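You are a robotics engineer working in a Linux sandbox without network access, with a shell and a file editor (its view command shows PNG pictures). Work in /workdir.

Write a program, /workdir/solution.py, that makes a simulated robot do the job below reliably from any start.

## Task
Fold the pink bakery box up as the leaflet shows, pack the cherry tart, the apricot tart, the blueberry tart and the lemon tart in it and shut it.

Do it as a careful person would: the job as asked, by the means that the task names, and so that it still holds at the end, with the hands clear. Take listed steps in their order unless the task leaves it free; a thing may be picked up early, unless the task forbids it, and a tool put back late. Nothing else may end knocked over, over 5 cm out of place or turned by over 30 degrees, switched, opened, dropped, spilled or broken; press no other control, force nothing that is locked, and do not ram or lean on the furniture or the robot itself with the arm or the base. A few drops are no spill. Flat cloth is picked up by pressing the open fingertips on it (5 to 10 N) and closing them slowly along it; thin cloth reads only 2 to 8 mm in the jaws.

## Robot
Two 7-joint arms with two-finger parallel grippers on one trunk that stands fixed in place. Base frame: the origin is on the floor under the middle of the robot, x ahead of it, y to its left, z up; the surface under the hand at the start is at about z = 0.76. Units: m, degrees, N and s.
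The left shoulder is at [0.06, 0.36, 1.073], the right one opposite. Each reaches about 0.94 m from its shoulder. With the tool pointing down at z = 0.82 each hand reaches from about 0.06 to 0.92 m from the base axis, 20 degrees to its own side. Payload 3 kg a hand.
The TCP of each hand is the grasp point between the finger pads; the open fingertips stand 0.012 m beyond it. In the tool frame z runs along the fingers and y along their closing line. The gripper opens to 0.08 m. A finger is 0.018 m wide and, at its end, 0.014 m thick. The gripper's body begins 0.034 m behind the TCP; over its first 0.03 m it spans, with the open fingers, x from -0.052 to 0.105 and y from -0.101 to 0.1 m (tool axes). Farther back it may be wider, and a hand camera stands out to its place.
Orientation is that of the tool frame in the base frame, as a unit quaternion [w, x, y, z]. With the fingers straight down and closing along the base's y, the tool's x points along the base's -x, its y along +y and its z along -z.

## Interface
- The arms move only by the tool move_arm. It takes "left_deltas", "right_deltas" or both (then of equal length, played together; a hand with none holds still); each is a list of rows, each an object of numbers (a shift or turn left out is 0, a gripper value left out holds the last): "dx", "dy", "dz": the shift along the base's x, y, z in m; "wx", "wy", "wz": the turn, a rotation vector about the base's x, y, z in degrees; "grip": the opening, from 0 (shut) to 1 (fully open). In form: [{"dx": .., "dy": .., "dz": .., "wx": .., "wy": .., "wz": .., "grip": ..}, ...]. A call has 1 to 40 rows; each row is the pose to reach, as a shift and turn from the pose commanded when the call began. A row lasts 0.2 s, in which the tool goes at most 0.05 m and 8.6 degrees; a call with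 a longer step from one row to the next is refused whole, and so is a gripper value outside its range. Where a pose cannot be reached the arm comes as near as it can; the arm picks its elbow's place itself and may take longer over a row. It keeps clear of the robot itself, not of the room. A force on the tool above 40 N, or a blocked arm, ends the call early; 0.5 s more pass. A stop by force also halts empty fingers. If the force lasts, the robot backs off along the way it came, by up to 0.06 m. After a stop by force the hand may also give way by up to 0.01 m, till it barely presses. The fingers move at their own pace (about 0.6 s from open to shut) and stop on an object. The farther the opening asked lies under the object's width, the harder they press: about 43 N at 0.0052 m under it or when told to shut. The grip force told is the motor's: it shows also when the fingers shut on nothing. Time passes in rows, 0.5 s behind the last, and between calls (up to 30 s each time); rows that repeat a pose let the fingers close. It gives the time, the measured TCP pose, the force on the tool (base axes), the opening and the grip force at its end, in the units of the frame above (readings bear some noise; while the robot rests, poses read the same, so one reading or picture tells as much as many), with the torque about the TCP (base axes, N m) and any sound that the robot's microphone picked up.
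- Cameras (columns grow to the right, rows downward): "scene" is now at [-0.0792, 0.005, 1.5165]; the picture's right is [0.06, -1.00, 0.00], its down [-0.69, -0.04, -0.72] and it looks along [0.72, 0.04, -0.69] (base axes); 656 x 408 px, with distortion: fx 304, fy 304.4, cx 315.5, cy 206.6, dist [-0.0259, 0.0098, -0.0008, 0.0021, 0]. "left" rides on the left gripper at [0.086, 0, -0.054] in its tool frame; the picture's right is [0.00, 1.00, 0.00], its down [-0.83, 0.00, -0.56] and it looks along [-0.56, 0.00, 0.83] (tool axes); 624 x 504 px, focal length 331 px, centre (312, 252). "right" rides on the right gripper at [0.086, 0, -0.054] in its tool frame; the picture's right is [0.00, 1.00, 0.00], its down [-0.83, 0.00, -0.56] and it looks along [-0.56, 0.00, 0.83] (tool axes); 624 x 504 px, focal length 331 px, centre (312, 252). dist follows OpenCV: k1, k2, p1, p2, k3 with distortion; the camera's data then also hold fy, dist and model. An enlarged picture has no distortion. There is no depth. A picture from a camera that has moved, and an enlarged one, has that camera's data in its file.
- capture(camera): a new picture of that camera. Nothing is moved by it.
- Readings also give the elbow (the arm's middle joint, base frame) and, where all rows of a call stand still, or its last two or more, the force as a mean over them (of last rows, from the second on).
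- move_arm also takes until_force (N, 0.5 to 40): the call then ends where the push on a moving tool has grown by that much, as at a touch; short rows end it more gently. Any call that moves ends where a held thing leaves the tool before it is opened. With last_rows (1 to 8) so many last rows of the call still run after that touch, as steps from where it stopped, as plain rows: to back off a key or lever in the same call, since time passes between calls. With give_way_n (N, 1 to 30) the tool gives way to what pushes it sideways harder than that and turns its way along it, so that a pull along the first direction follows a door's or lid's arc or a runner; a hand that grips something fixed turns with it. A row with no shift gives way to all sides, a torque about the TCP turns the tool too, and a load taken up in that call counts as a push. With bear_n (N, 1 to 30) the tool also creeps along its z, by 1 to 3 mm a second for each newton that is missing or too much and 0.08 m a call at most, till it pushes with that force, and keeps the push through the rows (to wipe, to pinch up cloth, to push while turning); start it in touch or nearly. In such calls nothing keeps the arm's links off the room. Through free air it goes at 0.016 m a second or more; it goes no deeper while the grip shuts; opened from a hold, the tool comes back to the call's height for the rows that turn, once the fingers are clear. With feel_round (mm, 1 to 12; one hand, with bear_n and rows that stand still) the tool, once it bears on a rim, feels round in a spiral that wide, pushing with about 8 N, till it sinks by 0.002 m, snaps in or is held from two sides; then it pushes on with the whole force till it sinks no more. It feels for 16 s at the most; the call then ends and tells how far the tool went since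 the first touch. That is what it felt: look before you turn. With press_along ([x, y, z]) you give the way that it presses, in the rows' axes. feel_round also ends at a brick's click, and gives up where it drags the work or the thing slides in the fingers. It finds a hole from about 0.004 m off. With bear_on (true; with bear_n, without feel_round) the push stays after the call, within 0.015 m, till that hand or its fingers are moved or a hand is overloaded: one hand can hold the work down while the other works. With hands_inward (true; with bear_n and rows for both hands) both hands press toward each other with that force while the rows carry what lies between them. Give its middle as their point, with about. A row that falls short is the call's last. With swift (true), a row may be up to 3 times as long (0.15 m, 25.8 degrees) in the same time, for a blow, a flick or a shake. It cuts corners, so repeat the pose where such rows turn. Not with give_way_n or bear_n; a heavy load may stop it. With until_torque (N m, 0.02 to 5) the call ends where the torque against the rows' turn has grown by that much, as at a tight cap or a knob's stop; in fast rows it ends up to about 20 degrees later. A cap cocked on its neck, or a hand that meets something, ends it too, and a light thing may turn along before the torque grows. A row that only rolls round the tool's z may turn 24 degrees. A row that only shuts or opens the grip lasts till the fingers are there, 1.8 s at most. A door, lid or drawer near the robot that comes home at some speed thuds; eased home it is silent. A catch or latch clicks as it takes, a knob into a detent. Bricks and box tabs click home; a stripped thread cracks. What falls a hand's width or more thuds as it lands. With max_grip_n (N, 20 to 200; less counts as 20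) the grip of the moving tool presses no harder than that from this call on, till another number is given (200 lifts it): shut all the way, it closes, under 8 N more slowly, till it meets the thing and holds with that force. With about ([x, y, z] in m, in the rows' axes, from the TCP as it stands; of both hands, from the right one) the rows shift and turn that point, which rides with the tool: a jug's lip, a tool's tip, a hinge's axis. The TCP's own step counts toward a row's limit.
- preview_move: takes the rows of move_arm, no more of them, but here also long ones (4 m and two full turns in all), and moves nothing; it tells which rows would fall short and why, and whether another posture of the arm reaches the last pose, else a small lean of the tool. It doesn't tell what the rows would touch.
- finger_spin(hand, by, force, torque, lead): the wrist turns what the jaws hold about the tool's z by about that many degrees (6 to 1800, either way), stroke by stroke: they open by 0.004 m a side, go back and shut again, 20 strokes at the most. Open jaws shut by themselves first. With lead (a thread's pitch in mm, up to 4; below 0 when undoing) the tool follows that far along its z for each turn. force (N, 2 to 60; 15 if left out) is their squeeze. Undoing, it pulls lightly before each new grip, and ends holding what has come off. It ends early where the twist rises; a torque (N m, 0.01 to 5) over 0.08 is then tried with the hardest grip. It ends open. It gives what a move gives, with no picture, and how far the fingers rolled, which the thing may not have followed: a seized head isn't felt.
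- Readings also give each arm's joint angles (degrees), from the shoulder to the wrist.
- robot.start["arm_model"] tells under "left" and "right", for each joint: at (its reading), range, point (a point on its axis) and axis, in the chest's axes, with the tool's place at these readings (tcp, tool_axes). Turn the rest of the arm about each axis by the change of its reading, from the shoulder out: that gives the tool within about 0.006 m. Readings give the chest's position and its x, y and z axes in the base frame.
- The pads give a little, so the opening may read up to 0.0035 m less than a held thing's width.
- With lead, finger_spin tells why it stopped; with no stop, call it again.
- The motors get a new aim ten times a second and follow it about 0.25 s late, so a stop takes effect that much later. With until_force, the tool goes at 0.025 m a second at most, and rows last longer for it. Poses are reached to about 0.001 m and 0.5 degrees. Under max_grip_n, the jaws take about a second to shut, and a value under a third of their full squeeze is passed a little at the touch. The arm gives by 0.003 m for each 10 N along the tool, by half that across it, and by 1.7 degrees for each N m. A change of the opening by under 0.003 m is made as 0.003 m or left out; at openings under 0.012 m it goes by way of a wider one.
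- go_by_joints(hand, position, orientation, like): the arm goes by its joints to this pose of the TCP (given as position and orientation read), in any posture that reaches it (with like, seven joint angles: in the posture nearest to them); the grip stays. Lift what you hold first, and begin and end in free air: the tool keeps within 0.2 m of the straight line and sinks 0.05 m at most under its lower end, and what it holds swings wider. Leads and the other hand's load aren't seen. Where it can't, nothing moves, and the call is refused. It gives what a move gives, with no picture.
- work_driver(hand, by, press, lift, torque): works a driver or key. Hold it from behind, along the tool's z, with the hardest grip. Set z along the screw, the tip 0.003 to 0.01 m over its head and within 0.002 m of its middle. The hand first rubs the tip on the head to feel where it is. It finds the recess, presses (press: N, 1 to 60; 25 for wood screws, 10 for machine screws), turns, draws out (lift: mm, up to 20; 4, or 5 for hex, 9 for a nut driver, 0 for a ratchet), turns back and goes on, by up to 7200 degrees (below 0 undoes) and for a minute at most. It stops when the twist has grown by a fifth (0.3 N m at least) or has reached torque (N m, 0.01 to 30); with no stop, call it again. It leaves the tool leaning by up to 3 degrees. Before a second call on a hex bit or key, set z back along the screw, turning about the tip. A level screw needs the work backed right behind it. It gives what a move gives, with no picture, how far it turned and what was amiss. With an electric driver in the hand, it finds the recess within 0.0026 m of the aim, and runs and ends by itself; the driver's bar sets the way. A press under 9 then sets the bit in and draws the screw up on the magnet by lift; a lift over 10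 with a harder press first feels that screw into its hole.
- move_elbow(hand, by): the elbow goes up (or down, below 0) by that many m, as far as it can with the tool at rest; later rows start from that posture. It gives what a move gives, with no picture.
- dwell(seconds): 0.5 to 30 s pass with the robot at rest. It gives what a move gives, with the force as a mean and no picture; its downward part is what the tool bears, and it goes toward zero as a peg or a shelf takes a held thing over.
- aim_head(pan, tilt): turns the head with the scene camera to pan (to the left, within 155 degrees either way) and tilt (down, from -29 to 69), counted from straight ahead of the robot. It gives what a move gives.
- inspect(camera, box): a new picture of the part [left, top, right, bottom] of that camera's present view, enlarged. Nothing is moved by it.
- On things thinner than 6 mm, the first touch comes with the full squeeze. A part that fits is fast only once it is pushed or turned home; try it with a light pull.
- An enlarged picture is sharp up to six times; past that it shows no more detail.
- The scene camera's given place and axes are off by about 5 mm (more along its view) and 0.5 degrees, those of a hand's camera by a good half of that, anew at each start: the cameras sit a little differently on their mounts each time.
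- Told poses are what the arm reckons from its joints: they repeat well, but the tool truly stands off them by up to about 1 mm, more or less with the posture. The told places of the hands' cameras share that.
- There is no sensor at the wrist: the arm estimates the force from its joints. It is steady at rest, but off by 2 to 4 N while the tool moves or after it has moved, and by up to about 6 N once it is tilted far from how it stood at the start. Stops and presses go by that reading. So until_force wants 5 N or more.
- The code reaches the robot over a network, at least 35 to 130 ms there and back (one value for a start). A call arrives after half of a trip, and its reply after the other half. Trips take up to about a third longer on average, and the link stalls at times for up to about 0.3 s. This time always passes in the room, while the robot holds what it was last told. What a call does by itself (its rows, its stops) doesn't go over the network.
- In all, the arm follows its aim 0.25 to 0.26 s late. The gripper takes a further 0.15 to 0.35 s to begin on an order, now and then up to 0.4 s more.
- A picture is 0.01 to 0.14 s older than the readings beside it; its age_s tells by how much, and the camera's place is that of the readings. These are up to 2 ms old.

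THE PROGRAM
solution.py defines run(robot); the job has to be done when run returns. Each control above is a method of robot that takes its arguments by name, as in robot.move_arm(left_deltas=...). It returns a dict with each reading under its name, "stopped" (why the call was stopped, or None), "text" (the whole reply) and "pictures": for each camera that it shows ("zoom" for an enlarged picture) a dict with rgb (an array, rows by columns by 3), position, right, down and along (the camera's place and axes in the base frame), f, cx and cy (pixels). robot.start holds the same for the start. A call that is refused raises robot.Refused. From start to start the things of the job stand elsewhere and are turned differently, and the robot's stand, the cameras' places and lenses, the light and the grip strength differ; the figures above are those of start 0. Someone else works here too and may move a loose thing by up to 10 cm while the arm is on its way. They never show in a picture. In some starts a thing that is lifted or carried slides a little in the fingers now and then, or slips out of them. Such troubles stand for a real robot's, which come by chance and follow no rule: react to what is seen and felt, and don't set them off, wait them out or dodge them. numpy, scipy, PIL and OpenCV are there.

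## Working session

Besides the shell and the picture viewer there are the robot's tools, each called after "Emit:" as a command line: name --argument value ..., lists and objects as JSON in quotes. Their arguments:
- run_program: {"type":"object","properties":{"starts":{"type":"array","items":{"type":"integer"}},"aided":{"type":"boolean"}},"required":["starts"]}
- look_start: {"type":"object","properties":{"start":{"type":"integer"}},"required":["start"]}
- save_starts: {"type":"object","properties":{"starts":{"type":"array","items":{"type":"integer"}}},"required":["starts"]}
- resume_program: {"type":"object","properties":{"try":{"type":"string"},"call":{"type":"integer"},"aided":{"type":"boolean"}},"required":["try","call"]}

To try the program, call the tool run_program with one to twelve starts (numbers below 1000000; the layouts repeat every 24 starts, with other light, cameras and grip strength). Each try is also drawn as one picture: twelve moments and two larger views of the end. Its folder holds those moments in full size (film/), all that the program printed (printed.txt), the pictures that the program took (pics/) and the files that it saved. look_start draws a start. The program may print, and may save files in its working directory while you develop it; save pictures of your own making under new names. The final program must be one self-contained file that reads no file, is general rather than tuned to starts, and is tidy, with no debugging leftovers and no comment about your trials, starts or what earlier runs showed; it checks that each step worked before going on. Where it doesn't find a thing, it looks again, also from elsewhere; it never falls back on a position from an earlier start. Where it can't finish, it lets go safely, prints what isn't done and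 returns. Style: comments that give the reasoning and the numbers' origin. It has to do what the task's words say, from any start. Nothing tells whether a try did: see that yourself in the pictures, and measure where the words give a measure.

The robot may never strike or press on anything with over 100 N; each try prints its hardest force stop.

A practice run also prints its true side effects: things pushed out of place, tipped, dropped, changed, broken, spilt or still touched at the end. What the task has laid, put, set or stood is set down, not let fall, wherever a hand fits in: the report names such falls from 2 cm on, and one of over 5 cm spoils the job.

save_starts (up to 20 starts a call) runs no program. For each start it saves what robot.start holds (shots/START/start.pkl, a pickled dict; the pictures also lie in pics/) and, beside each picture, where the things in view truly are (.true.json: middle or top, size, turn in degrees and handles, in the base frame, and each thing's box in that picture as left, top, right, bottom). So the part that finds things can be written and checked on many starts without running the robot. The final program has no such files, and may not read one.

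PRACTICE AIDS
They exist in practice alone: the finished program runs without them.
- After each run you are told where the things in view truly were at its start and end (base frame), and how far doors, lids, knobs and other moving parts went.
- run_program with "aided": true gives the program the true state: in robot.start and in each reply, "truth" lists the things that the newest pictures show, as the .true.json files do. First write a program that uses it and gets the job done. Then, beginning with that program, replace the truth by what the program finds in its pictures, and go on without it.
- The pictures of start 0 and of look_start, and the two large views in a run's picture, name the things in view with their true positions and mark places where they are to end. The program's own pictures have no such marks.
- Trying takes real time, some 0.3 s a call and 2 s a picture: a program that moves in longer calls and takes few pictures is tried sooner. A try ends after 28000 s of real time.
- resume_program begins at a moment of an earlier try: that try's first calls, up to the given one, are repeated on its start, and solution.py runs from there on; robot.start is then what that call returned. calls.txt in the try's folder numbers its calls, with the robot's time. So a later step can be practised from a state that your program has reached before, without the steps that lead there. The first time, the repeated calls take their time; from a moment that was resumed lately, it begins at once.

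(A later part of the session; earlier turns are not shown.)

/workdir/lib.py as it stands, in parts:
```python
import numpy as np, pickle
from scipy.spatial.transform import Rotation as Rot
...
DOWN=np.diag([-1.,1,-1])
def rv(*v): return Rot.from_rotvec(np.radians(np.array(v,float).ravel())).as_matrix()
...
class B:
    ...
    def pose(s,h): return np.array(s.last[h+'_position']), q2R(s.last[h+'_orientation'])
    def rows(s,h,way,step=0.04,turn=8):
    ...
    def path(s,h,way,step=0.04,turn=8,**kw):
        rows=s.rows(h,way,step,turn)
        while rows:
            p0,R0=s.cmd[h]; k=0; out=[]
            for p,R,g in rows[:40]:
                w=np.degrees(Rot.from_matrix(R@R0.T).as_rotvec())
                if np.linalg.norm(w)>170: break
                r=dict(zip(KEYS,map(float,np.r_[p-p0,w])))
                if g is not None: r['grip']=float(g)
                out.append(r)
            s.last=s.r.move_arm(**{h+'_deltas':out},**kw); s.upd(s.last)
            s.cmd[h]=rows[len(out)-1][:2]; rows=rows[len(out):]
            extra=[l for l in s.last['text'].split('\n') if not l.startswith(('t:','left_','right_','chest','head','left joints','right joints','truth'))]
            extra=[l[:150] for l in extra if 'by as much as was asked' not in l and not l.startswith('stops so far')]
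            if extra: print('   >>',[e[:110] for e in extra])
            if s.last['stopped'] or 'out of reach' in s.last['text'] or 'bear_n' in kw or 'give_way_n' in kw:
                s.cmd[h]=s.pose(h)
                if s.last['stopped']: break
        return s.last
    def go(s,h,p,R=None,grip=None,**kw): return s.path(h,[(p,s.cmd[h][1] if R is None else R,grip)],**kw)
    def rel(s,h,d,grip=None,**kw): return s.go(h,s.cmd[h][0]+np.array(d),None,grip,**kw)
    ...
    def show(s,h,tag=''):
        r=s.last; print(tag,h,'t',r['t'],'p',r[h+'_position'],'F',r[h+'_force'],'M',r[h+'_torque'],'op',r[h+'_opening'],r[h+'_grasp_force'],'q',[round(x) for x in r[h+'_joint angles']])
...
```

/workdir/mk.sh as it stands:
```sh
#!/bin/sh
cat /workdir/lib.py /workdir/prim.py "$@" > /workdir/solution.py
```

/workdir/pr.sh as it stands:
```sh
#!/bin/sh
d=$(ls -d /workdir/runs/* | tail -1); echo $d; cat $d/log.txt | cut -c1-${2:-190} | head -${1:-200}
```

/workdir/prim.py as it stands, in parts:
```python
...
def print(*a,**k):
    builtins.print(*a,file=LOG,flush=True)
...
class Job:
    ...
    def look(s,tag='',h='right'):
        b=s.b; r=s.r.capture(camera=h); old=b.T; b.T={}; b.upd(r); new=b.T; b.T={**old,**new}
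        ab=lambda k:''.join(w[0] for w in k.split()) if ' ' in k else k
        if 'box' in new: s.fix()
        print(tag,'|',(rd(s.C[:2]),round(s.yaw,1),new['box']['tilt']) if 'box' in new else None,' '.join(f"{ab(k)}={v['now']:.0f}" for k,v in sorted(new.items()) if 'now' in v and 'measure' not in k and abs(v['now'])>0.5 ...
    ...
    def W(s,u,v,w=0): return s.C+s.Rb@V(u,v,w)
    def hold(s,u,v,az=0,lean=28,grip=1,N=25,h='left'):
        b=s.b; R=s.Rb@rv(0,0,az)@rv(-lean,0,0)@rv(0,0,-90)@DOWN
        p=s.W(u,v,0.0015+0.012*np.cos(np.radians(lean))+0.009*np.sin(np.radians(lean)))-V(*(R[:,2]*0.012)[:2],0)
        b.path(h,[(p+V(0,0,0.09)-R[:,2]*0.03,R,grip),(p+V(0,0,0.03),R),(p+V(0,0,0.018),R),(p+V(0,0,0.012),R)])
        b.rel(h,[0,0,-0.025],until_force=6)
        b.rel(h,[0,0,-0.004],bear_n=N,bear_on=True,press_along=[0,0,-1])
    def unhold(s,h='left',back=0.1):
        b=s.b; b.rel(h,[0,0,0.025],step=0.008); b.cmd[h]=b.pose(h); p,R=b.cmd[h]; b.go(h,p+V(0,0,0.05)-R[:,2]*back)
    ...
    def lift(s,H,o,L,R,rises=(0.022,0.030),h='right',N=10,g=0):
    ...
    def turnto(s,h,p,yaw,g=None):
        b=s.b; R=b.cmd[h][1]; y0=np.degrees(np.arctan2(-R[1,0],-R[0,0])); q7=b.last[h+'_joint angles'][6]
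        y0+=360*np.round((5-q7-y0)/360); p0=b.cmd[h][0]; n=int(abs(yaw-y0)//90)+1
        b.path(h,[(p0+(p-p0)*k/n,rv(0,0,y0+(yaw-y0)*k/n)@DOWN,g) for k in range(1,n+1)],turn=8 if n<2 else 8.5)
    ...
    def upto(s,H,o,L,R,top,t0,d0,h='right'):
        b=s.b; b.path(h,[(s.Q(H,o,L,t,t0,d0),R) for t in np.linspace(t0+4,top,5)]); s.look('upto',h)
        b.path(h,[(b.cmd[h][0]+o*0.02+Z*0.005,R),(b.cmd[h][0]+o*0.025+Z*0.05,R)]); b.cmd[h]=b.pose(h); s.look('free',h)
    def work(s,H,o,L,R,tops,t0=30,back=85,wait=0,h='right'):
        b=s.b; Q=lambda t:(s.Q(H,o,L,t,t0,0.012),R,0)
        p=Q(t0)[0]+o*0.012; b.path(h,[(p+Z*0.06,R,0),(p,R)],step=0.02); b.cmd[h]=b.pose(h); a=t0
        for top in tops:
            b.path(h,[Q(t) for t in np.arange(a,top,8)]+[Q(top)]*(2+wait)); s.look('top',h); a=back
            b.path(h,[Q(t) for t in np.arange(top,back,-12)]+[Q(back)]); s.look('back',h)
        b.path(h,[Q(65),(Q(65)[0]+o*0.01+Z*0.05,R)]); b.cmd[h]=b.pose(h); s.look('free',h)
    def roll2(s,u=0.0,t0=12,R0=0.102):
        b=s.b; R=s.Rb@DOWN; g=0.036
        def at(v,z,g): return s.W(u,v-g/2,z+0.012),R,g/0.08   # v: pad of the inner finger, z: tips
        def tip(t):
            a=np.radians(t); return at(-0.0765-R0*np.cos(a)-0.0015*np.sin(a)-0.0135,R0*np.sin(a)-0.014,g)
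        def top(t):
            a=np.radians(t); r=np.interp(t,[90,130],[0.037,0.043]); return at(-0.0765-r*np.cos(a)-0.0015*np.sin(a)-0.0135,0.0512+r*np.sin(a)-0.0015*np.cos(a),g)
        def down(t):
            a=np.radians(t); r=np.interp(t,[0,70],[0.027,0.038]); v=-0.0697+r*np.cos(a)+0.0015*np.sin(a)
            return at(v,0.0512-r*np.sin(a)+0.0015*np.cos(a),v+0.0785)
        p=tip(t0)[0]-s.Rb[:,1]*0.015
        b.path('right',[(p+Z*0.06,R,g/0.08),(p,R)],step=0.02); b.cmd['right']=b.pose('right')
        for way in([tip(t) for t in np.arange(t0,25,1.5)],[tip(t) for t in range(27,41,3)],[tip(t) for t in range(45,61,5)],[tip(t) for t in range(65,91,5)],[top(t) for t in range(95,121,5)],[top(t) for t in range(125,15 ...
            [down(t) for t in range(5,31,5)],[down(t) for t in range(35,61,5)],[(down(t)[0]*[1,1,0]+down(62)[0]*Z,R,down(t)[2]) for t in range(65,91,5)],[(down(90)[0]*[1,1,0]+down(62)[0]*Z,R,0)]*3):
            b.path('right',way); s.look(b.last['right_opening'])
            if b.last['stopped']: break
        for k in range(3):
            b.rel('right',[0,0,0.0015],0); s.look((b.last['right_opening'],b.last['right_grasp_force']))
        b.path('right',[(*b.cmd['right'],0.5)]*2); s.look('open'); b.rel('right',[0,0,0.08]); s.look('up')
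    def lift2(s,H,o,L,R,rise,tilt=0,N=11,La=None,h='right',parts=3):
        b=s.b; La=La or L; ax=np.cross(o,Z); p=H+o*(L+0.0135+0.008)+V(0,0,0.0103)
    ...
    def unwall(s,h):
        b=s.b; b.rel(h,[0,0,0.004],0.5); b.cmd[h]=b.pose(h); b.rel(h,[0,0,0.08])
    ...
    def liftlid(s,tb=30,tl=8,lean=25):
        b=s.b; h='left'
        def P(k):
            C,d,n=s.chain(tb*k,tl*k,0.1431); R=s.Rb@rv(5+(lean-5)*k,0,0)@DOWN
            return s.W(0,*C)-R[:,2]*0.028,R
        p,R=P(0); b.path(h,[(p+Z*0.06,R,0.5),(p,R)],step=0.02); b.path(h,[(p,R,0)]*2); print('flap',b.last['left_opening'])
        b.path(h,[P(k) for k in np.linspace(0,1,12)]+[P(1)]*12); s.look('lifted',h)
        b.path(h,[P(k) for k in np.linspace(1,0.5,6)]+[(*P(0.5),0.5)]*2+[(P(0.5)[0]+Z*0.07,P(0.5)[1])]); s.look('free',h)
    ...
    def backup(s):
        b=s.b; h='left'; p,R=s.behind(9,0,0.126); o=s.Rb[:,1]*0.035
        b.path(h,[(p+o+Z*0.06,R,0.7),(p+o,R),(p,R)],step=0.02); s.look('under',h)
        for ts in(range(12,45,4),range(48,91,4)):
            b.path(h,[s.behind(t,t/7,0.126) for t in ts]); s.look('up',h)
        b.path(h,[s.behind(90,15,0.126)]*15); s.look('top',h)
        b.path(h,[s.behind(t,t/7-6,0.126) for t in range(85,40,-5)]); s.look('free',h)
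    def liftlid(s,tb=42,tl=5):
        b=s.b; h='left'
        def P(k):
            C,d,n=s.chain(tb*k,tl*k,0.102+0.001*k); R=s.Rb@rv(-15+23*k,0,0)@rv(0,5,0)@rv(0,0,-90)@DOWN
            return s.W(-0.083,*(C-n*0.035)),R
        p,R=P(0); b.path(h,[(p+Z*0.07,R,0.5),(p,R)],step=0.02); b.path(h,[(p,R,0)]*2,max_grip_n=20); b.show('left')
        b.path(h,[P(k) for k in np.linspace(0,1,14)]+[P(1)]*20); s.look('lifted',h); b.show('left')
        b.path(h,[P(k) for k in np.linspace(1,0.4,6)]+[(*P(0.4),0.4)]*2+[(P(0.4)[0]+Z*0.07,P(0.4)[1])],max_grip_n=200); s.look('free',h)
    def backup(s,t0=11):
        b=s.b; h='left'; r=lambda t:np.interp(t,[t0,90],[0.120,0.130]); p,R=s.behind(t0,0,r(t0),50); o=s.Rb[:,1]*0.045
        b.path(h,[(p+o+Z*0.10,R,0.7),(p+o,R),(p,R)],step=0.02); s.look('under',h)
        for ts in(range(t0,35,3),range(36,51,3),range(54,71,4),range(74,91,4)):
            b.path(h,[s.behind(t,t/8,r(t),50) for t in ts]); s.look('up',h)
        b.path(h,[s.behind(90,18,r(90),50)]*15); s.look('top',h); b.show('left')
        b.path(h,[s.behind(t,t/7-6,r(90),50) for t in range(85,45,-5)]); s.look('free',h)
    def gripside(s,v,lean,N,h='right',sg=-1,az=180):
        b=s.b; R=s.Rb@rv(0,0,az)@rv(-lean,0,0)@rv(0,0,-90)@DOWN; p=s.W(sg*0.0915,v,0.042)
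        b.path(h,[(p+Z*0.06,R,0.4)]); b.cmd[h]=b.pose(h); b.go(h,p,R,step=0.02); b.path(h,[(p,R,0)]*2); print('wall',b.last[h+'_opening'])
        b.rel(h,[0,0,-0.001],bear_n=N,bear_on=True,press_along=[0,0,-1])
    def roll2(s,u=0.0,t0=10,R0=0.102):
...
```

Emit:
resume_program --try "038_start0" --call 127 --aided true

```text
start 0: the program ran to its end; ended at 491 s after 150 calls; force stops 0; side effects: bakery box lid is still touched; bakery box left side is still touched; bakery box inner is still touched; picture: runs/039_start0/film.png
truly, at the start (base frame, m): pink bakery box middle [0.686, -0.222, 0.761], turned 2.0 degrees; cherry tart middle [0.727, 0.36, 0.774], turned -85.0 degrees; pink bakery box inside top [0.686, -0.22, 0.763], turned 2.0 degrees; apricot tart middle [0.734, 0.272, 0.774], turned -62.0 degrees; blueberry tart middle [0.655, 0.354, 0.774], turned -39.0 degrees; lemon tart middle [0.662, 0.267, 0.774], turned -16.0 degrees; measure button middle [0.657, 0.497, 0.789], slid to -0.0 (shut 0.0, open 0.003); tin tart tray middle [0.695, 0.313, 0.766], turned -85.0 degrees; laser measure middle [0.675, 0.5, 0.773], turned 8.0 degrees; pink bakery box left back ear middle [0.566, -0.124, 0.761], turned to 0.0 degrees (shut 90.0, open 0.0); pink bakery box left side middle [0.569, -0.226, 0.761], turned to -0.0 degrees (shut 90.0, open 0.0); pink bakery box left lid wing middle [0.573, -0.023, 0.761], turned to 0.0 degrees (shut 90.0, open 0.0); pink bakery box back wall middle [0.683, -0.12, 0.761], turned to -0.0 degrees (shut 90.0, open 0.0); pink bakery box lid middle [0.679, -0.023, 0.761], turned to 0.0 degrees (shut 90.0, open 0.0); pink bakery box left front ear middle [0.573, -0.329, 0.761], turned to -0.0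 degrees (shut 90.0, open 0.0); pink bakery box lid flap middle [0.676, 0.07, 0.761], turned to 0.0 degrees (shut 90.0, open 0.0)
truly, at the end (base frame, m): pink bakery box middle [0.654, -0.253, 0.762], turned 0.0 degrees; cherry tart middle [0.727, 0.36, 0.774], turned -85.0 degrees; pink bakery box inside top [0.654, -0.251, 0.763], turned 0.0 degrees; apricot tart middle [0.734, 0.272, 0.774], turned -62.0 degrees; blueberry tart middle [0.655, 0.354, 0.774], turned -39.0 degrees; lemon tart middle [0.662, 0.267, 0.774], turned -16.0 degrees; pink bakery box lid flap middle [0.654, -0.073, 0.923], turned to 96.2 degrees (shut 90.0, open 0.0); pink bakery box left side middle [0.562, -0.253, 0.787], turned to 89.8 degrees (shut 90.0, open 0.0); pink bakery box left front ear middle [0.591, -0.328, 0.787], turned to 86.4 degrees (shut 90.0, open 0.0); pink bakery box lid middle [0.654, -0.098, 0.856], turned to 5.7 degrees (shut 90.0, open 0.0); pink bakery box inner wall middle [0.654, -0.342, 0.813], turned to 40.3 degrees (shut 90.0, open 0.0); pink bakery box front wall middle [0.654, -0.349, 0.779], turned to 42.5 degrees (shut 90.0, open 0.0); pink bakery box right lid wing middle [0.74, -0.111, 0.87], turned to 90.8 degrees (shut 90.0, open 0.0); pink bakery box left lid wing middle [0.567, -0.111, 0.87], turned to 89.3 degrees (shut 90.0, open 0.0); pink bakery box left back ear middle [0.591, -0.179, 0.787], turned to 88.5 degrees (shut 90.0, open 0.0); pink bakery box wall top middle [0.654, -0.366, 0.799], turned to 70.8 degrees (shut 90.0, open 0.0)
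truly, parts that move: measure button slides from 0 (shut) to 3 (open) mm: -0 at the start, -0 to -0 on the way, -0 at the end; pink bakery box left back ear turns from 90 (shut) to 0 (open) degrees: 0 at the start, -47.2 to 149.5 on the way, 88.5 at the end; pink bakery box left side turns from 90 (shut) to 0 (open) degrees: -0 at the start, -0.1 to 153.1 on the way, 89.8 at the end; pink bakery box left lid wing turns from 90 (shut) to 0 (open) degrees: 0 at the start, 0 to 152.1 on the way, 89.3 at the end; pink bakery box back wall turns from 90 (shut) to 0 (open) degrees: -0 at the start, -0.2 to 45.2 on the way, 45.2 at the end; pink bakery box lid turns from 90 (shut) to 0 (open) degrees: 0 at the start, -1.3 to 17.5 on the way, 5.7 at the end; pink bakery box left front ear turns from 90 (shut) to 0 (open) degrees: -0 at the start, -46.8 to 137.8 on the way, 86.4 at the end; pink bakery box lid flap turns from 90 (shut) to 0 (open) degrees: 0 at the start, 0 to 163.8 on the way, 96.2 at the end
```

```bash
cd /workdir && ./pr.sh 200 165; tail -2 runs/039*/calls.txt | cut -c1-200
```

```text
/workdir/runs/039_start0
 | ([0.65, -0.25], 0.0, 0) lbe=88 lfe=76 ls=90 rbe=88 rfe=76 wt=14 F [0.4, 1.2, 3.5] [-2.9, 2.4, 14.1] t 258.2
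0.0358 | ([0.651, -0.25], 0.0, 0) fw=60 iw=11 lbe=88 lfe=88 ls=89 rbe=88 rfe=83 rs=81 wt=52 F [1.6, -0.8, 5.1] [0.3, 0.4, 15.0] t 265.7
0.05 | ([0.651, -0.25], 0.0, 0) fw=83 iw=11 lbe=88 lfe=89 ls=89 rbe=88 rfe=90 rs=88 wt=85 F [1.5, 0.3, 7.8] [0.4, 0.4, 14.8] t 270.1
0.0529 | ([0.651, -0.25], 0.0, 0) fw=90 iw=11 lbe=88 lfe=90 ls=90 rbe=88 rfe=94 rs=90 wt=94 F [-0.5, 0.1, 9.3] [0.8, -0.1, 15.1] t 272.1
0.0371 | ([0.651, -0.25], 0.0, 0) fw=89 iw=25 lbe=88 lfe=90 ls=90 rbe=88 rfe=90 rs=90 wt=98 F [-0.6, -1.8, 14.5] [1.7, -0.5, 13.5] t 273.9
   >> ['stopped in row 5 (right hand): the held thing left the tool; the commanded pose is now the measured one']
0.0281 | ([0.651, -0.25], 0.0, 0) fw=90 iw=35 lbe=88 lfe=90 ls=90 rbe=88 rfe=90 rs=90 wt=98 F [-1.7, -0.4, 6.7] [2.7, 0.3, 15.3] t 276.0
(0.0157, 42.8) | ([0.652, -0.248], 1.0, 0) fw=90 iw=61 lbe=88 lfe=90 ls=90 rbe=88 rfe=90 rs=90 wt=96 F [2.8, -9.5, 3.6] [1.0, 2.9, 15.1] t 277.5
(0.0157, 43.2) | ([0.652, -0.248], 1.0, 0) fw=90 iw=61 lbe=88 lfe=90 ls=90 rbe=88 rfe=90 rs=90 wt=96 F [2.7, -7.7, 2.8] [0.2, 4.0, 15.9] t 278.5
(0.0155, 42.8) | ([0.651, -0.248], 1.0, 1) fw=90 iw=62 lbe=88 lfe=90 ls=90 rbe=88 rfe=90 rs=90 wt=96 F [3.4, -7.4, 1.2] [-0.6, 5.1, 16.9] t 279.5
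(0.0155, 41.7) | ([0.651, -0.248], 1.0, 1) fw=90 iw=63 lbe=88 lfe=90 ls=90 rbe=88 rfe=90 rs=90 wt=95 F [3.5, -7.8, 0.1] [-2.2, 7.0, 15.8] t 280.5
open | ([0.651, -0.25], 0.0, 0) fw=84 iw=43 lbe=88 lfe=89 ls=90 rbe=88 rfe=89 rs=90 wt=80 F [0.9, 0.6, 5.6] [0.1, 0.7, 15.1] t 282.0
up | ([0.651, -0.25], 0.0, 0) fw=51 iw=33 lbe=88 lfe=87 ls=89 rbe=88 rfe=86 rs=89 wt=56 F [1.0, 0.6, 3.5] [0.3, 0.6, 14.2] t 283.2
 | ([0.651, -0.25], 0.0, 0) fw=51 iw=33 lbe=88 lfe=87 ls=89 rbe=88 rfe=86 rs=89 wt=56 F [1.9, 0.9, 2.4] [-0.3, -0.4, 0.8] t 285.9
 left t 291.4 p [0.6512, 0.0139, 0.7777] F [-6.1, 1.6, 21.2] M [0.15, 0.24, -0.16] op 0.0482 1.6 q [-8, 55, 38, 103, -3, 21, -74]
z0 0.7717 edge -0.0011 th 24 | ([0.649, -0.251], 0.0, 0) lbe=88 rbe=88 rfe=86 rlw=24 rs=89 F [5.9, 1.0, 1.6] [-7.0, 1.1, 25.5] t 305.7
z0 0.7715 edge -0.0012 th 43 | ([0.648, -0.251], -1.0, 0) lbe=88 rbe=88 rfe=86 rlw=42 rs=88 F [5.9, 0.6, 1.7] [-6.4, 0.7, 26.0] t 319.4
upto | ([0.648, -0.251], -1.0, 0) lbe=88 rbe=88 rfe=86 rlw=67 rs=88 F [6.5, -1.0, 3.3] [-5.9, 0.2, 25.0] t 321.2
free | ([0.648, -0.251], -1.0, 0) lbe=88 ls=89 rbe=88 rlw=31 rs=88 F [0.3, 1.1, 3.4] [-6.3, 0.6, 25.3] t 322.6
top | ([0.648, -0.251], -1.0, 0) lbe=88 ls=89 rbe=88 rfe=86 rlw=155 rs=88 F [-0.8, 0.5, 8.5] [-5.7, 0.3, 25.1] t 334.5
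back | ([0.648, -0.251], -1.0, 0) lbe=88 rbe=88 rfe=86 rlw=91 rs=88 F [0.7, 2.7, 2.4] [-5.9, 0.2, 25.3] t 336.9
free | ([0.648, -0.251], -1.0, 0) lbe=88 ls=89 rbe=88 rlw=91 rs=88 F [-0.2, 0.6, 2.2] [-6.1, 0.3, 25.8] t 338.2
z0 0.7705 edge 0.0012 th 33 | ([0.654, -0.25], 0.0, 0) lbe=88 lfe=87 llw=22 ls=89 rbe=88 rlw=91 rs=88 F [-7.5, -1.2, -0.3] [0.7, 0.1, 25.0] t 351.3
z0 0.7707 edge -0.0032 th 50 | ([0.655, -0.25], 0.0, 0) lbe=88 lfe=87 llw=44 ls=89 rbe=88 rlw=91 rs=88 F [-6.0, 0.2, 0.6] [1.8, -0.4, 25.0] t 364.5
upto | ([0.655, -0.25], 0.0, 0) lbe=88 lfe=87 llw=64 ls=89 rbe=88 rlw=91 rs=88 F [-4.6, 2.2, 2.9] [2.1, -0.8, 24.3] t 366.2
free | ([0.655, -0.25], 0.0, 0) lbe=88 lfe=87 llw=30 ls=89 rbe=88 rlw=91 rs=88 F [0.6, 1.3, 2.9] [1.0, 0.1, 25.6] t 367.6
top | ([0.655, -0.25], 0.0, 0) lbe=88 lfe=87 llw=152 ls=89 rbe=88 rlw=91 rs=88 F [3.1, 3.5, 8.2] [1.6, -0.2, 24.7] t 379.3
back | ([0.655, -0.25], 0.0, 0) lbe=88 lfe=87 llw=89 ls=89 rbe=88 rlw=91 rs=88 F [1.4, 0.8, 3.1] [1.7, -0.3, 24.7] t 381.8
free | ([0.655, -0.25], 0.0, 0) lbe=88 lfe=87 llw=89 ls=89 rbe=88 rlw=91 rs=88 F [0.7, 0.4, 1.2] [2.0, -0.2, 24.0] t 383.1
 | ([0.653, -0.249], 0.0, 0) fw=51 iw=33 lbe=88 lfe=87 llw=89 ls=89 rlw=91 wt=56 F [0.5, 1.9, 1.5] [-0.2, -1.2, -0.4] t 387.8
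z0 0.7720 edge 0.0009 th 28 | ([0.653, -0.25], 0.0, 0) lbe=88 llw=89 ls=89 lf=26 rbe=88 rlw=91 rs=88 F [-6.1, -3.8, 27.8] [2.4, 7.7, 0.6] t 407.5
z0 0.7724 edge -0.0003 th 49 | ([0.652, -0.25], 0.0, 0) lbe=88 llw=89 ls=89 lf=47 rbe=88 rlw=91 rs=88 F [-5.4, -4.1, 27.9] [2.4, 5.2, 2.3] t 420.5
upto | ([0.652, -0.25], 0.0, 0) lbe=88 lfe=87 llw=89 ls=89 lf=67 rbe=88 rlw=91 rs=88 F [-5.2, -3.9, 27.7] [0.7, 4.7, 3.4] t 422.3
free | ([0.652, -0.25], 0.0, 0) lbe=88 llw=89 ls=89 lf=31 rbe=88 rlw=91 rs=88 F [-5.3, -3.8, 27.9] [-1.2, 1.1, 0.1] t 424.4
 | ([0.652, -0.25], 0.0, 0) lbe=88 llw=89 ls=89 lf=31 rbe=88 rlw=91 rs=88 F [2.3, 2.1, 1.6] [0.6, 0.3, 0.2] t 427.1
wall 0.0029
 | ([0.653, -0.252], 0.0, 0) fw=41 iw=40 lbe=88 lfe=86 ls=90 lf=31 rfe=84 rlw=91 wt=70 F [-2.5, 4.0, 19.5] [0.0, -0.3, 1.9] t 434.3
top | ([0.653, -0.252], 0.0, 0) fw=41 iw=40 lbe=88 lfe=86 llw=89 ls=90 lf=164 rlw=91 wt=70 F [-1.5, 5.3, 25.2] [1.1, 1.3, 4.1] t 446.4
back | ([0.653, -0.252], 0.0, 0) fw=41 iw=40 lbe=88 lfe=86 llw=89 ls=90 lf=96 rlw=91 wt=70 F [-1.2, 5.1, 26.2] [0.0, -1.8, 0.8] t 448.8
free | ([0.653, -0.252], 0.0, 0) fw=41 iw=40 lbe=88 lfe=86 llw=89 ls=90 lf=96 rlw=91 wt=70 F [-1.6, 4.7, 24.8] [-0.6, 0.3, 2.0] t 450.2
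 left t 458.0 p [0.5708, -0.023, 0.7961] F [-1.1, 0.0, 0.0] M [-0.23, -0.34, -0.01] op 0.0029 21.8 q [6, 43, 29, 109, -7, 29, -56]
lifted | ([0.654, -0.254], 0.0, 0) bw=45 fw=41 iw=40 lbe=88 lfe=86 llw=94 ls=90 lid=-1 lf=96 wt=71 F [-1.6, 2.4, 22.6] [0.0, 3.7, 0.4] t 465.4
 left t 465.4 p [0.5706, -0.0923, 0.8943] F [0.0, 3.7, 0.4] M [0.13, -0.48, -0.22] op 0.0031 22.6 q [26, 42, 20, 84, -18, 66, -37]
free | ([0.654, -0.254], 0.0, 0) fw=41 iw=40 lbe=88 lfe=86 llw=89 ls=90 lid=-1 lf=96 rfe=84 wt=71 F [-1.4, 2.1, 24.5] [1.3, 0.0, 0.7] t 468.6
under | ([0.654, -0.253], 0.0, 0) fw=41 iw=40 lbe=88 lfe=86 llw=89 ls=90 lid=-1 lf=96 rlw=91 wt=71 F [-0.9, 3.1, 22.9] [-0.2, -0.6, 1.0] t 476.4
up | ([0.654, -0.253], 0.0, 0) fw=41 iw=40 lbe=88 lfe=87 llw=89 ls=90 lid=4 lf=96 rlw=91 wt=71 F [-0.8, 2.1, 24.5] [-0.2, 0.0, 0.1] t 478.8
up | ([0.654, -0.253], 0.0, 0) fw=41 iw=40 lbe=88 lfe=87 llw=89 ls=90 lid=8 lf=96 rlw=91 wt=71 F [-0.5, 1.8, 23.3] [-1.3, -1.0, 0.3] t 480.7
up | ([0.654, -0.253], 0.0, 0) fw=41 iw=40 lbe=88 lfe=87 llw=89 ls=90 lid=10 lf=96 rlw=91 wt=71 F [-0.2, 1.8, 22.8] [-1.1, -1.0, -0.9] t 482.5
up | ([0.654, -0.253], 0.0, 0) fw=41 iw=40 lbe=90 lfe=87 llw=89 ls=90 lid=11 lf=96 rlw=91 wt=71 F [-0.9, 1.9, 23.8] [-0.8, 0.2, 0.2] t 484.3
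top | ([0.654, -0.253], 0.0, 0) fw=42 iw=40 lbe=90 lfe=87 llw=89 ls=90 lid=18 lf=96 rlw=91 wt=71 F [-0.5, 1.6, 23.8] [-0.7, 0.0, 1.3] t 488.1
 left t 488.1 p [0.6549, -0.2003, 0.9369] F [-0.7, 0.0, 1.3] M [-0.11, -0.16, -0.27] op 0.056 0.1 q [27, 48, 17, 78, 51, 34, 86]
free | ([0.654, -0.253], 0.0, 0) fw=42 iw=40 lbe=88 lfe=86 llw=89 ls=90 lid=6 lf=96 rlw=91 wt=71 F [-0.6, 3.2, 25.2] [-0.5, -2.0, 0.9] t 490.7
276 490.7 s move_arm
277 490.8 s capture
```

```bash
cd /workdir
grep -v '^truly' runs/032_start0/printed.txt | cut -c1-220; grep -v '^truly' runs/033_start0/printed.txt | head -3 | cut -c1-300; grep -il click runs/*/printed.txt runs/*/log.txt
```

```text
 | ([0.652, -0.248], 1.0, 0) fw=89 iw=77 lbe=77 lfe=90 ls=89 rbe=77 rfe=90 rs=89 wt=87 F [-5.5, 7.5, 17.7] [1.4, -3.6, 0.8] t 265.1
 right t 265.1 p [0.6539, -0.3182, 0.7938] F [-5.5, 7.5, 17.7] M [0.67, -0.03, -0.07] op 0.0178 39.4 q [-1, 34, 4, 117, -1, 29, 3]
(0.0173, 37.5) | ([0.652, -0.248], 1.0, 0) fw=89 iw=80 lbe=77 lfe=90 ls=89 rbe=77 rfe=90 rs=89 wt=84 F [-5.3, 7.2, 15.8] [1.1, -3.4, 0.6] t 266.1
(0.0167, 35.4) | ([0.652, -0.248], 1.0, 0) fw=89 iw=83 lbe=77 lfe=90 ls=89 rbe=77 rfe=90 rs=89 wt=82 F [-4.7, 5.7, 14.8] [1.0, -3.2, 0.6] t 267.1
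(0.0167, 34.6) | ([0.652, -0.248], 1.0, 0) fw=89 iw=84 lbe=77 lfe=90 ls=89 rbe=77 rfe=90 rs=89 wt=82 F [-3.8, 5.7, 12.7] [1.1, -3.1, 0.7] t 268.1
(0.0164, 32.8) | ([0.652, -0.249], 1.0, 0) fw=90 iw=86 lbe=77 lfe=90 ls=89 rbe=77 rfe=90 rs=89 wt=80 F [-2.3, 5.6, 8.5] [0.7, -3.1, 0.5] t 269.1
(0.0155, 29.4) | ([0.652, -0.249], 1.0, 0) fw=90 iw=91 lbe=77 lfe=90 ls=90 rbe=77 rfe=90 rs=89 wt=77 F [-1.9, 4.8, 6.3] [0.4, -3.0, 0.7] t 270.1
open | ([0.652, -0.248], 1.0, 0) fw=90 iw=101 lbe=77 lfe=90 ls=90 rbe=77 rfe=90 rs=89 wt=78 F [1.0, 0.6, 2.6] [0.5, -0.4, 1.9] t 272.5
 | ([0.652, -0.248], 1.0, 0) fw=90 iw=101 lbe=77 lfe=90 ls=90 rbe=77 rs=89 wt=78 F [1.0, 0.6, 2.7] [0.8, -0.6, 1.7] t 272.7
['stopped', 'text', 't', 'chest position', 'chest axes', 'head pan, tilt', 'stops so far', 'taken', 'truth', 'pictures', 'arm_model']
 | ([0.652, -0.248], 1.0, 0) fw=90 iw=100 lbe=77 lfe=90 ls=90 rbe=77 rs=89 wt=79 F [2.0, -0.9, 1.0] [-0.3, -0.6, 1.3] t 276.7
```

```bash
cd /workdir && python3 - <<'E'
l=open('lib.py').read()
l=l.replace("""            s.cmd[h]=rows[len(out)-1][:2]; rows=rows[len(out):]
""","""            if s.last['stopped'] and 'left the tool' in s.last['text']:
                k=int(re.search(r'stopped in row (\\d+)',s.last['text']).group(1)); print('   (slip stop row',k,')'); s.cmd[h]=s.pose(h); rows=rows[min(k,len(rows)-1):]; s.last['stopped']=None; continue
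            s.cmd[h]=rows[len(out)-1][:2]; rows=rows[len(out):]
""").replace("import numpy as np, pickle","import numpy as np, pickle, re")
open('lib.py','w').write(l)
s=open('prim.py').read()
s=s.replace("""s.look((b.last['right_opening'],b.last['right_grasp_force']))
        b.path('right',[(*b.cmd['right'],0.5)]*2); s.look('open'); b.rel('right',[0,0,0.08]); s.look('up')
""","""s.look((b.last['right_opening'],b.last['right_grasp_force']))
        b.path('right',[(*b.cmd['right'],0.5)]*2); print(b.last['text']); s.look('open'); b.rel('right',[0,0,0.08]); s.look('up')
""")
open('prim.py','w').write(s)
E
cat > ex/e28.py <<'E'
def run(robot):
    j=Job(robot); b=j.b; j.look(); W=j.W
    j.roll2(t0=10)
    j.unwall('left'); j.look()
E
./mk.sh ex/e28.py
```

```text
(no output)
```

Emit:
resume_program --try "038_start0" --call 127 --aided true

```text
start 0: the program ran to its end; ended at 289 s after 31 calls; force stops 0; side effects: none; picture: runs/040_start0/film.png
truly, at the start (base frame, m): pink bakery box middle [0.686, -0.222, 0.761], turned 2.0 degrees; cherry tart middle [0.727, 0.36, 0.774], turned -85.0 degrees; pink bakery box inside top [0.686, -0.22, 0.763], turned 2.0 degrees; apricot tart middle [0.734, 0.272, 0.774], turned -62.0 degrees; blueberry tart middle [0.655, 0.354, 0.774], turned -39.0 degrees; lemon tart middle [0.662, 0.267, 0.774], turned -16.0 degrees; measure button middle [0.657, 0.497, 0.789], slid to -0.0 (shut 0.0, open 0.003); tin tart tray middle [0.695, 0.313, 0.766], turned -85.0 degrees; laser measure middle [0.675, 0.5, 0.773], turned 8.0 degrees; pink bakery box left back ear middle [0.566, -0.124, 0.761], turned to 0.0 degrees (shut 90.0, open 0.0); pink bakery box left side middle [0.569, -0.226, 0.761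], turned to -0.0 degrees (shut 90.0, open 0.0); pink bakery box left lid wing middle [0.573, -0.023, 0.761], turned to 0.0 degrees (shut 90.0, open 0.0); pink bakery box back wall middle [0.683, -0.12, 0.761], turned to -0.0 degrees (shut 90.0, open 0.0); pink bakery box lid middle [0.679, -0.023, 0.761], turned to 0.0 degrees (shut 90.0, open 0.0); pink bakery box left front ear middle [0.573, -0.329, 0.761], turned to -0.0 degrees (shut 90.0, open 0.0); pink bakery box lid flap middle [0.676, 0.07, 0.761], turned to 0.0 degrees (shut 90.0, open 0.0)
truly, at the end (base frame, m): pink bakery box middle [0.65, -0.252, 0.762], turned 0.0 degrees; pink bakery box inside top [0.65, -0.25, 0.763], turned 0.0 degrees; apricot tart middle [0.734, 0.272, 0.774], turned -62.0 degrees; blueberry tart middle [0.655, 0.354, 0.774], turned -39.0 degrees; lemon tart middle [0.662, 0.267, 0.774], turned -16.0 degrees; pink bakery box inner wall middle [0.65, -0.335, 0.815], turned to 55.7 degrees (shut 90.0, open 0.0); pink bakery box wall top middle [0.65, -0.36, 0.804], turned to 55.4 degrees (shut 90.0, open 0.0); pink bakery box left side middle [0.558, -0.251, 0.787], turned to 89.4 degrees (shut 90.0, open 0.0); pink bakery box left back ear middle [0.587, -0.178, 0.787], turned to 88.5 degrees (shut 90.0, open 0.0); pink bakery box front wall middle [0.65, -0.345, 0.781], turned to 50.4 degrees (shut 90.0, open 0.0); pink bakery box right front ear middle [0.713, -0.327, 0.788], turned to 86.1 degrees (shut 90.0, open 0.0); pink bakery box left front ear middle [0.587, -0.326, 0.787], turned to 86.7 degrees (shut 90.0, open 0.0); pink bakery box right side middle [0.742, -0.252, 0.787], turned to 88.6 degrees (shut 90.0, open 0.0); pink bakery box back wall middle [0.651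, -0.15, 0.762], turned to 0.0 degrees (shut 90.0, open 0.0); pink bakery box right back ear middle [0.714, -0.178, 0.788], turned to 87.7 degrees (shut 90.0, open 0.0); pink bakery box left lid wing middle [0.545, -0.049, 0.762], turned to 0.1 degrees (shut 90.0, open 0.0)
truly, parts that move: measure button slides from 0 (shut) to 3 (open) mm: -0 at the start, -0 to -0 on the way, -0 at the end; pink bakery box left back ear turns from 90 (shut) to 0 (open) degrees: 0 at the start, 0 to 88.5 on the way, 88.5 at the end; pink bakery box left side turns from 90 (shut) to 0 (open) degrees: -0 at the start, -0 to 90.1 on the way, 89.4 at the end; pink bakery box left lid wing turns from 90 (shut) to 0 (open) degrees: 0 at the start, 0 to 0.1 on the way, 0.1 at the end; pink bakery box back wall turns from 90 (shut) to 0 (open) degrees: -0 at the start, -0 to 0.7 on the way, 0 at the end; pink bakery box lid turns from 90 (shut) to 0 (open) degrees: 0 at the start, -0.1 to 0 on the way, -0 at the end; pink bakery box left front ear turns from 90 (shut) to 0 (open) degrees: -0 at the start, -0 to 90 on the way, 86.7 at the end; pink bakery box lid flap turns from 90 (shut) to 0 (open) degrees: 0 at the start, 0 to 0 on the way, 0 at the end
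```

```bash
cd /workdir && ./pr.sh 200 175 | grep -v '^left_\|^right_\|^chest\|^head'; tail -2 runs/040*/calls.txt | cut -c1-200
```

```text
/workdir/runs/040_start0
 | ([0.65, -0.25], 0.0, 0) lbe=88 lfe=76 ls=90 rfe=76 rs=89 wt=14 F [0.4, 1.2, 3.5] [-2.9, 2.4, 14.1] t 258.2
0.0358 | ([0.652, -0.25], 0.0, 0) fw=58 iw=11 lbe=88 lfe=87 ls=89 rbe=88 rfe=82 rs=81 wt=55 F [-1.0, -1.0, 5.3] [0.9, 1.1, 14.7] t 265.7
0.05 | ([0.652, -0.25], 0.0, 0) fw=81 iw=11 lbe=88 lfe=89 ls=89 rbe=88 rfe=89 rs=88 wt=87 F [0.8, 0.5, 7.4] [1.0, 1.1, 14.5] t 270.1
0.0531 | ([0.652, -0.25], 0.0, 0) fw=90 iw=11 lbe=88 lfe=90 ls=90 rbe=88 rfe=92 rs=90 wt=95 F [-1.5, 1.2, 9.0] [1.6, 1.1, 14.2] t 272.1
0.0367 | ([0.651, -0.25], 0.0, 0) fw=90 iw=24 lbe=88 lfe=90 ls=90 rbe=88 rfe=90 rs=90 wt=98 F [0.9, 0.2, 13.1] [1.0, 0.9, 15.6] t 273.9
0.0281 | ([0.651, -0.25], 0.0, 0) fw=90 iw=48 lbe=88 lfe=90 ls=90 rbe=88 rfe=90 rs=90 wt=98 F [1.8, -2.5, 11.5] [2.1, 0.5, 14.2] t 275.6
0.0189 | ([0.651, -0.25], 0.0, 0) fw=89 iw=68 lbe=88 lfe=90 ls=90 rbe=88 rfe=90 rs=90 wt=93 F [2.6, 4.6, 9.3] [0.3, 1.2, 14.0] t 277.1
0.0184 | ([0.65, -0.252], 0.0, 0) fw=89 iw=72 lbe=88 lfe=90 ls=89 rbe=88 rfe=90 rs=90 wt=90 F [-1.8, 7.0, 4.6] [1.0, -1.1, 13.3] t 278.3
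(0.0178, 34.0) | ([0.65, -0.252], 0.0, 0) fw=89 iw=74 lbe=88 lfe=90 ls=89 rbe=88 rfe=90 rs=90 wt=89 F [-0.5, 5.8, 3.6] [0.3, -1.6, 15.3] t 279.2
(0.0175, 32.0) | ([0.65, -0.252], 0.0, 0) fw=89 iw=77 lbe=88 lfe=90 ls=90 rbe=88 rfe=90 rs=90 wt=87 F [0.2, 5.2, 1.0] [-0.1, -0.7, 15.9] t 280.2
(0.0169, 29.9) | ([0.65, -0.252], 0.0, 1) bw=1 fw=89 iw=79 lbe=88 lfe=90 ls=90 rbe=88 rfe=90 rs=90 wt=85 F [-0.7, 3.5, 0.2] [0.0, -0.9, 15.3] t 281.2
(0.0157, 24.0) | ([0.65, -0.253], 0.0, 1) bw=1 fw=89 iw=88 lbe=88 lfe=90 ls=90 rbe=88 rfe=90 rs=90 wt=80 F [-0.6, 4.0, -1.3] [0.0, -0.6, 15.5] t 282.2
t: 284.4
right joints allow a turn about the tool's z of: [70.0, -250.0]
open | ([0.65, -0.252], 0.0, 0) fw=87 iw=78 lbe=88 lfe=89 ls=90 rbe=88 rfe=89 rs=90 wt=69 F [1.8, 1.4, 3.3] [-0.2, 0.7, 14.7] t 284.4
up | ([0.65, -0.252], 0.0, 0) fw=50 iw=56 lbe=88 lfe=87 ls=89 rbe=88 rfe=86 rs=89 wt=55 F [1.4, 1.2, 2.0] [0.4, -1.3, 14.7] t 285.6
 | ([0.65, -0.252], 0.0, 0) fw=50 iw=56 lbe=88 lfe=87 ls=89 rbe=88 rfe=86 rs=89 wt=55 F [0.8, 1.8, 2.0] [-0.2, -0.1, -0.6] t 288.3
157 288.3 s move_arm
158 288.5 s capture
```

```bash
cd /workdir
grep -n "27[5-8]\." runs/040_start0/calls.txt | head; cat > ex/e29.py <<'E'
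def run(robot):
    j=Job(robot); b=j.b; j.look(); W=j.W
    b.path('right',[(W(0,-0.0715,0.033),b.cmd['right'][1],0)]*2,max_grip_n=45); j.look((b.last['right_opening'],b.last['right_grasp_force']))
    for k in range(7):
        b.rel('right',[0,0,0.0015],0); j.look((b.last['right_opening'],b.last['right_grasp_force']))
        if b.last['right_opening']<0.0125: break
    b.path('right',[(*b.cmd['right'],0.5)]*2,max_grip_n=200); j.look('open'); b.rel('right',[0,0,0.08]); j.look('up')
    j.unwall('left'); j.look()
    RR=j.Rb@rv(0,0,90)@DOWN
    j.hold(0.0,0.258,0,lean=30,grip=0.6); b.show('left')
    j.turnto('right',W(0.14,0.1,0.12),j.yaw+90,0)
    for sg in(1,-1):
        H=W(sg*0.087,0.192); o=sg*j.Rb[:,0]
        H,th,d0=j.lift(H,o,0.043,RR,rises=(0.019,0.026)); j.upto(H,o,0.043,RR,70,th,d0)
        j.work(H,o,0.043,RR,[163],back=85,wait=25)
        if sg==1: b.path('right',[(W(0.13,0.13,0.12),RR),(W(-0.14,0.13,0.12),RR)])
    b.go('right',W(-0.1,0.0,0.14)); j.unhold(back=0.02); j.look()
    RL=j.Rb@DOWN
    b.go('left',W(0.04,0.36,0.12),RL,0.5)
    j.hold(-0.02,0.16,180,lean=6,h='right',N=28,grip=0.4)
    H=W(0.04,0.2708); o=j.Rb[:,1]
    H,th,d0=j.lift(H,o,0.042,RL,rises=(0.019,0.026),h='left',g=0.04); j.upto(H,o,0.042,RL,70,th,d0,h='left')
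    j.unhold('right',back=0.02); j.look()
    j.gripside(-0.038,30,24); j.look()
    j.work(W(0,0.2708),o,0.042,RL,[165],back=85,wait=25,h='left')
    j.liftlid(); j.backup()
E
./mk.sh ex/e29.py
```

```text
138:138 275.6 s move_arm
139:139 275.8 s capture
140:140 277.1 s move_arm
141:141 277.2 s capture
142:142 278.3 s move_arm
143:143 278.4 s capture
```

Emit:
resume_program --try "040_start0" --call 140 --aided true

```text
start 0: the program ran to its end; ended at 494 s after 145 calls; force stops 0; side effects: bakery box lid is still touched; bakery box left side is still touched; picture: runs/041_start0/film.png
truly, at the start (base frame, m): pink bakery box middle [0.686, -0.222, 0.761], turned 2.0 degrees; cherry tart middle [0.727, 0.36, 0.774], turned -85.0 degrees; pink bakery box inside top [0.686, -0.22, 0.763], turned 2.0 degrees; apricot tart middle [0.734, 0.272, 0.774], turned -62.0 degrees; blueberry tart middle [0.655, 0.354, 0.774], turned -39.0 degrees; lemon tart middle [0.662, 0.267, 0.774], turned -16.0 degrees; measure button middle [0.657, 0.497, 0.789], slid to -0.0 (shut 0.0, open 0.003); tin tart tray middle [0.695, 0.313, 0.766], turned -85.0 degrees; laser measure middle [0.675, 0.5, 0.773], turned 8.0 degrees; pink bakery box left back ear middle [0.566, -0.124, 0.761], turned to 0.0 degrees (shut 90.0, open 0.0); pink bakery box left side middle [0.569, -0.226, 0.761], turned to -0.0 degrees (shut 90.0, open 0.0); pink bakery box left lid wing middle [0.573, -0.023, 0.761], turned to 0.0 degrees (shut 90.0, open 0.0); pink bakery box back wall middle [0.683, -0.12, 0.761], turned to -0.0 degrees (shut 90.0, open 0.0); pink bakery box lid middle [0.679, -0.023, 0.761], turned to 0.0 degrees (shut 90.0, open 0.0); pink bakery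 box left front ear middle [0.573, -0.329, 0.761], turned to -0.0 degrees (shut 90.0, open 0.0); pink bakery box lid flap middle [0.676, 0.07, 0.761], turned to 0.0 degrees (shut 90.0, open 0.0)
truly, at the end (base frame, m): pink bakery box middle [0.655, -0.255, 0.762], turned 0.0 degrees; cherry tart middle [0.727, 0.36, 0.774], turned -85.0 degrees; pink bakery box inside top [0.655, -0.253, 0.763], turned 0.0 degrees; apricot tart middle [0.734, 0.272, 0.774], turned -62.0 degrees; blueberry tart middle [0.655, 0.354, 0.774], turned -39.0 degrees; lemon tart middle [0.662, 0.267, 0.774], turned -16.0 degrees; pink bakery box lid flap middle [0.656, -0.074, 0.924], turned to 94.1 degrees (shut 90.0, open 0.0); pink bakery box left side middle [0.564, -0.254, 0.787], turned to 89.9 degrees (shut 90.0, open 0.0); pink bakery box left front ear middle [0.593, -0.329, 0.787], turned to 87.0 degrees (shut 90.0, open 0.0); pink bakery box lid middle [0.656, -0.1, 0.856], turned to 5.3 degrees (shut 90.0, open 0.0); pink bakery box inner wall middle [0.655, -0.339, 0.813], turned to 62.8 degrees (shut 90.0, open 0.0); pink bakery box front wall middle [0.655, -0.348, 0.781], turned to 49.1 degrees (shut 90.0, open 0.0); pink bakery box left lid wing middle [0.569, -0.113, 0.87], turned to 91.8 degrees (shut 90.0, open 0.0); pink bakery box right lid wing middle [0.741, -0.113, 0.87], turned to 94.6 degrees (shut 90.0, open 0.0); pink bakery box left back ear middle [0.593, -0.181, 0.787], turned to 88.5 degrees (shut 90.0, open 0.0); pink bakery box wall top middle [0.655, -0.364, 0.804], turned to 54.4 degrees (shut 90.0, open 0.0)
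truly, parts that move: measure button slides from 0 (shut) to 3 (open) mm: -0 at the start, -0 to -0 on the way, -0 at the end; pink bakery box left back ear turns from 90 (shut) to 0 (open) degrees: 0 at the start, 0 to 88.5 on the way, 88.5 at the end; pink bakery box left side turns from 90 (shut) to 0 (open) degrees: -0 at the start, -0 to 90.7 on the way, 89.9 at the end; pink bakery box left lid wing turns from 90 (shut) to 0 (open) degrees: 0 at the start, 0 to 156.1 on the way, 91.8 at the end; pink bakery box back wall turns from 90 (shut) to 0 (open) degrees: -0 at the start, -0.1 to 90.5 on the way, 47.1 at the end; pink bakery box lid turns from 90 (shut) to 0 (open) degrees: 0 at the start, -2.3 to 17 on the way, 5.3 at the end; pink bakery box left front ear turns from 90 (shut) to 0 (open) degrees: -0 at the start, -0 to 90 on the way, 87 at the end; pink bakery box lid flap turns from 90 (shut) to 0 (open) degrees: 0 at the start, 0 to 159.8 on the way, 94.1 at the end
```

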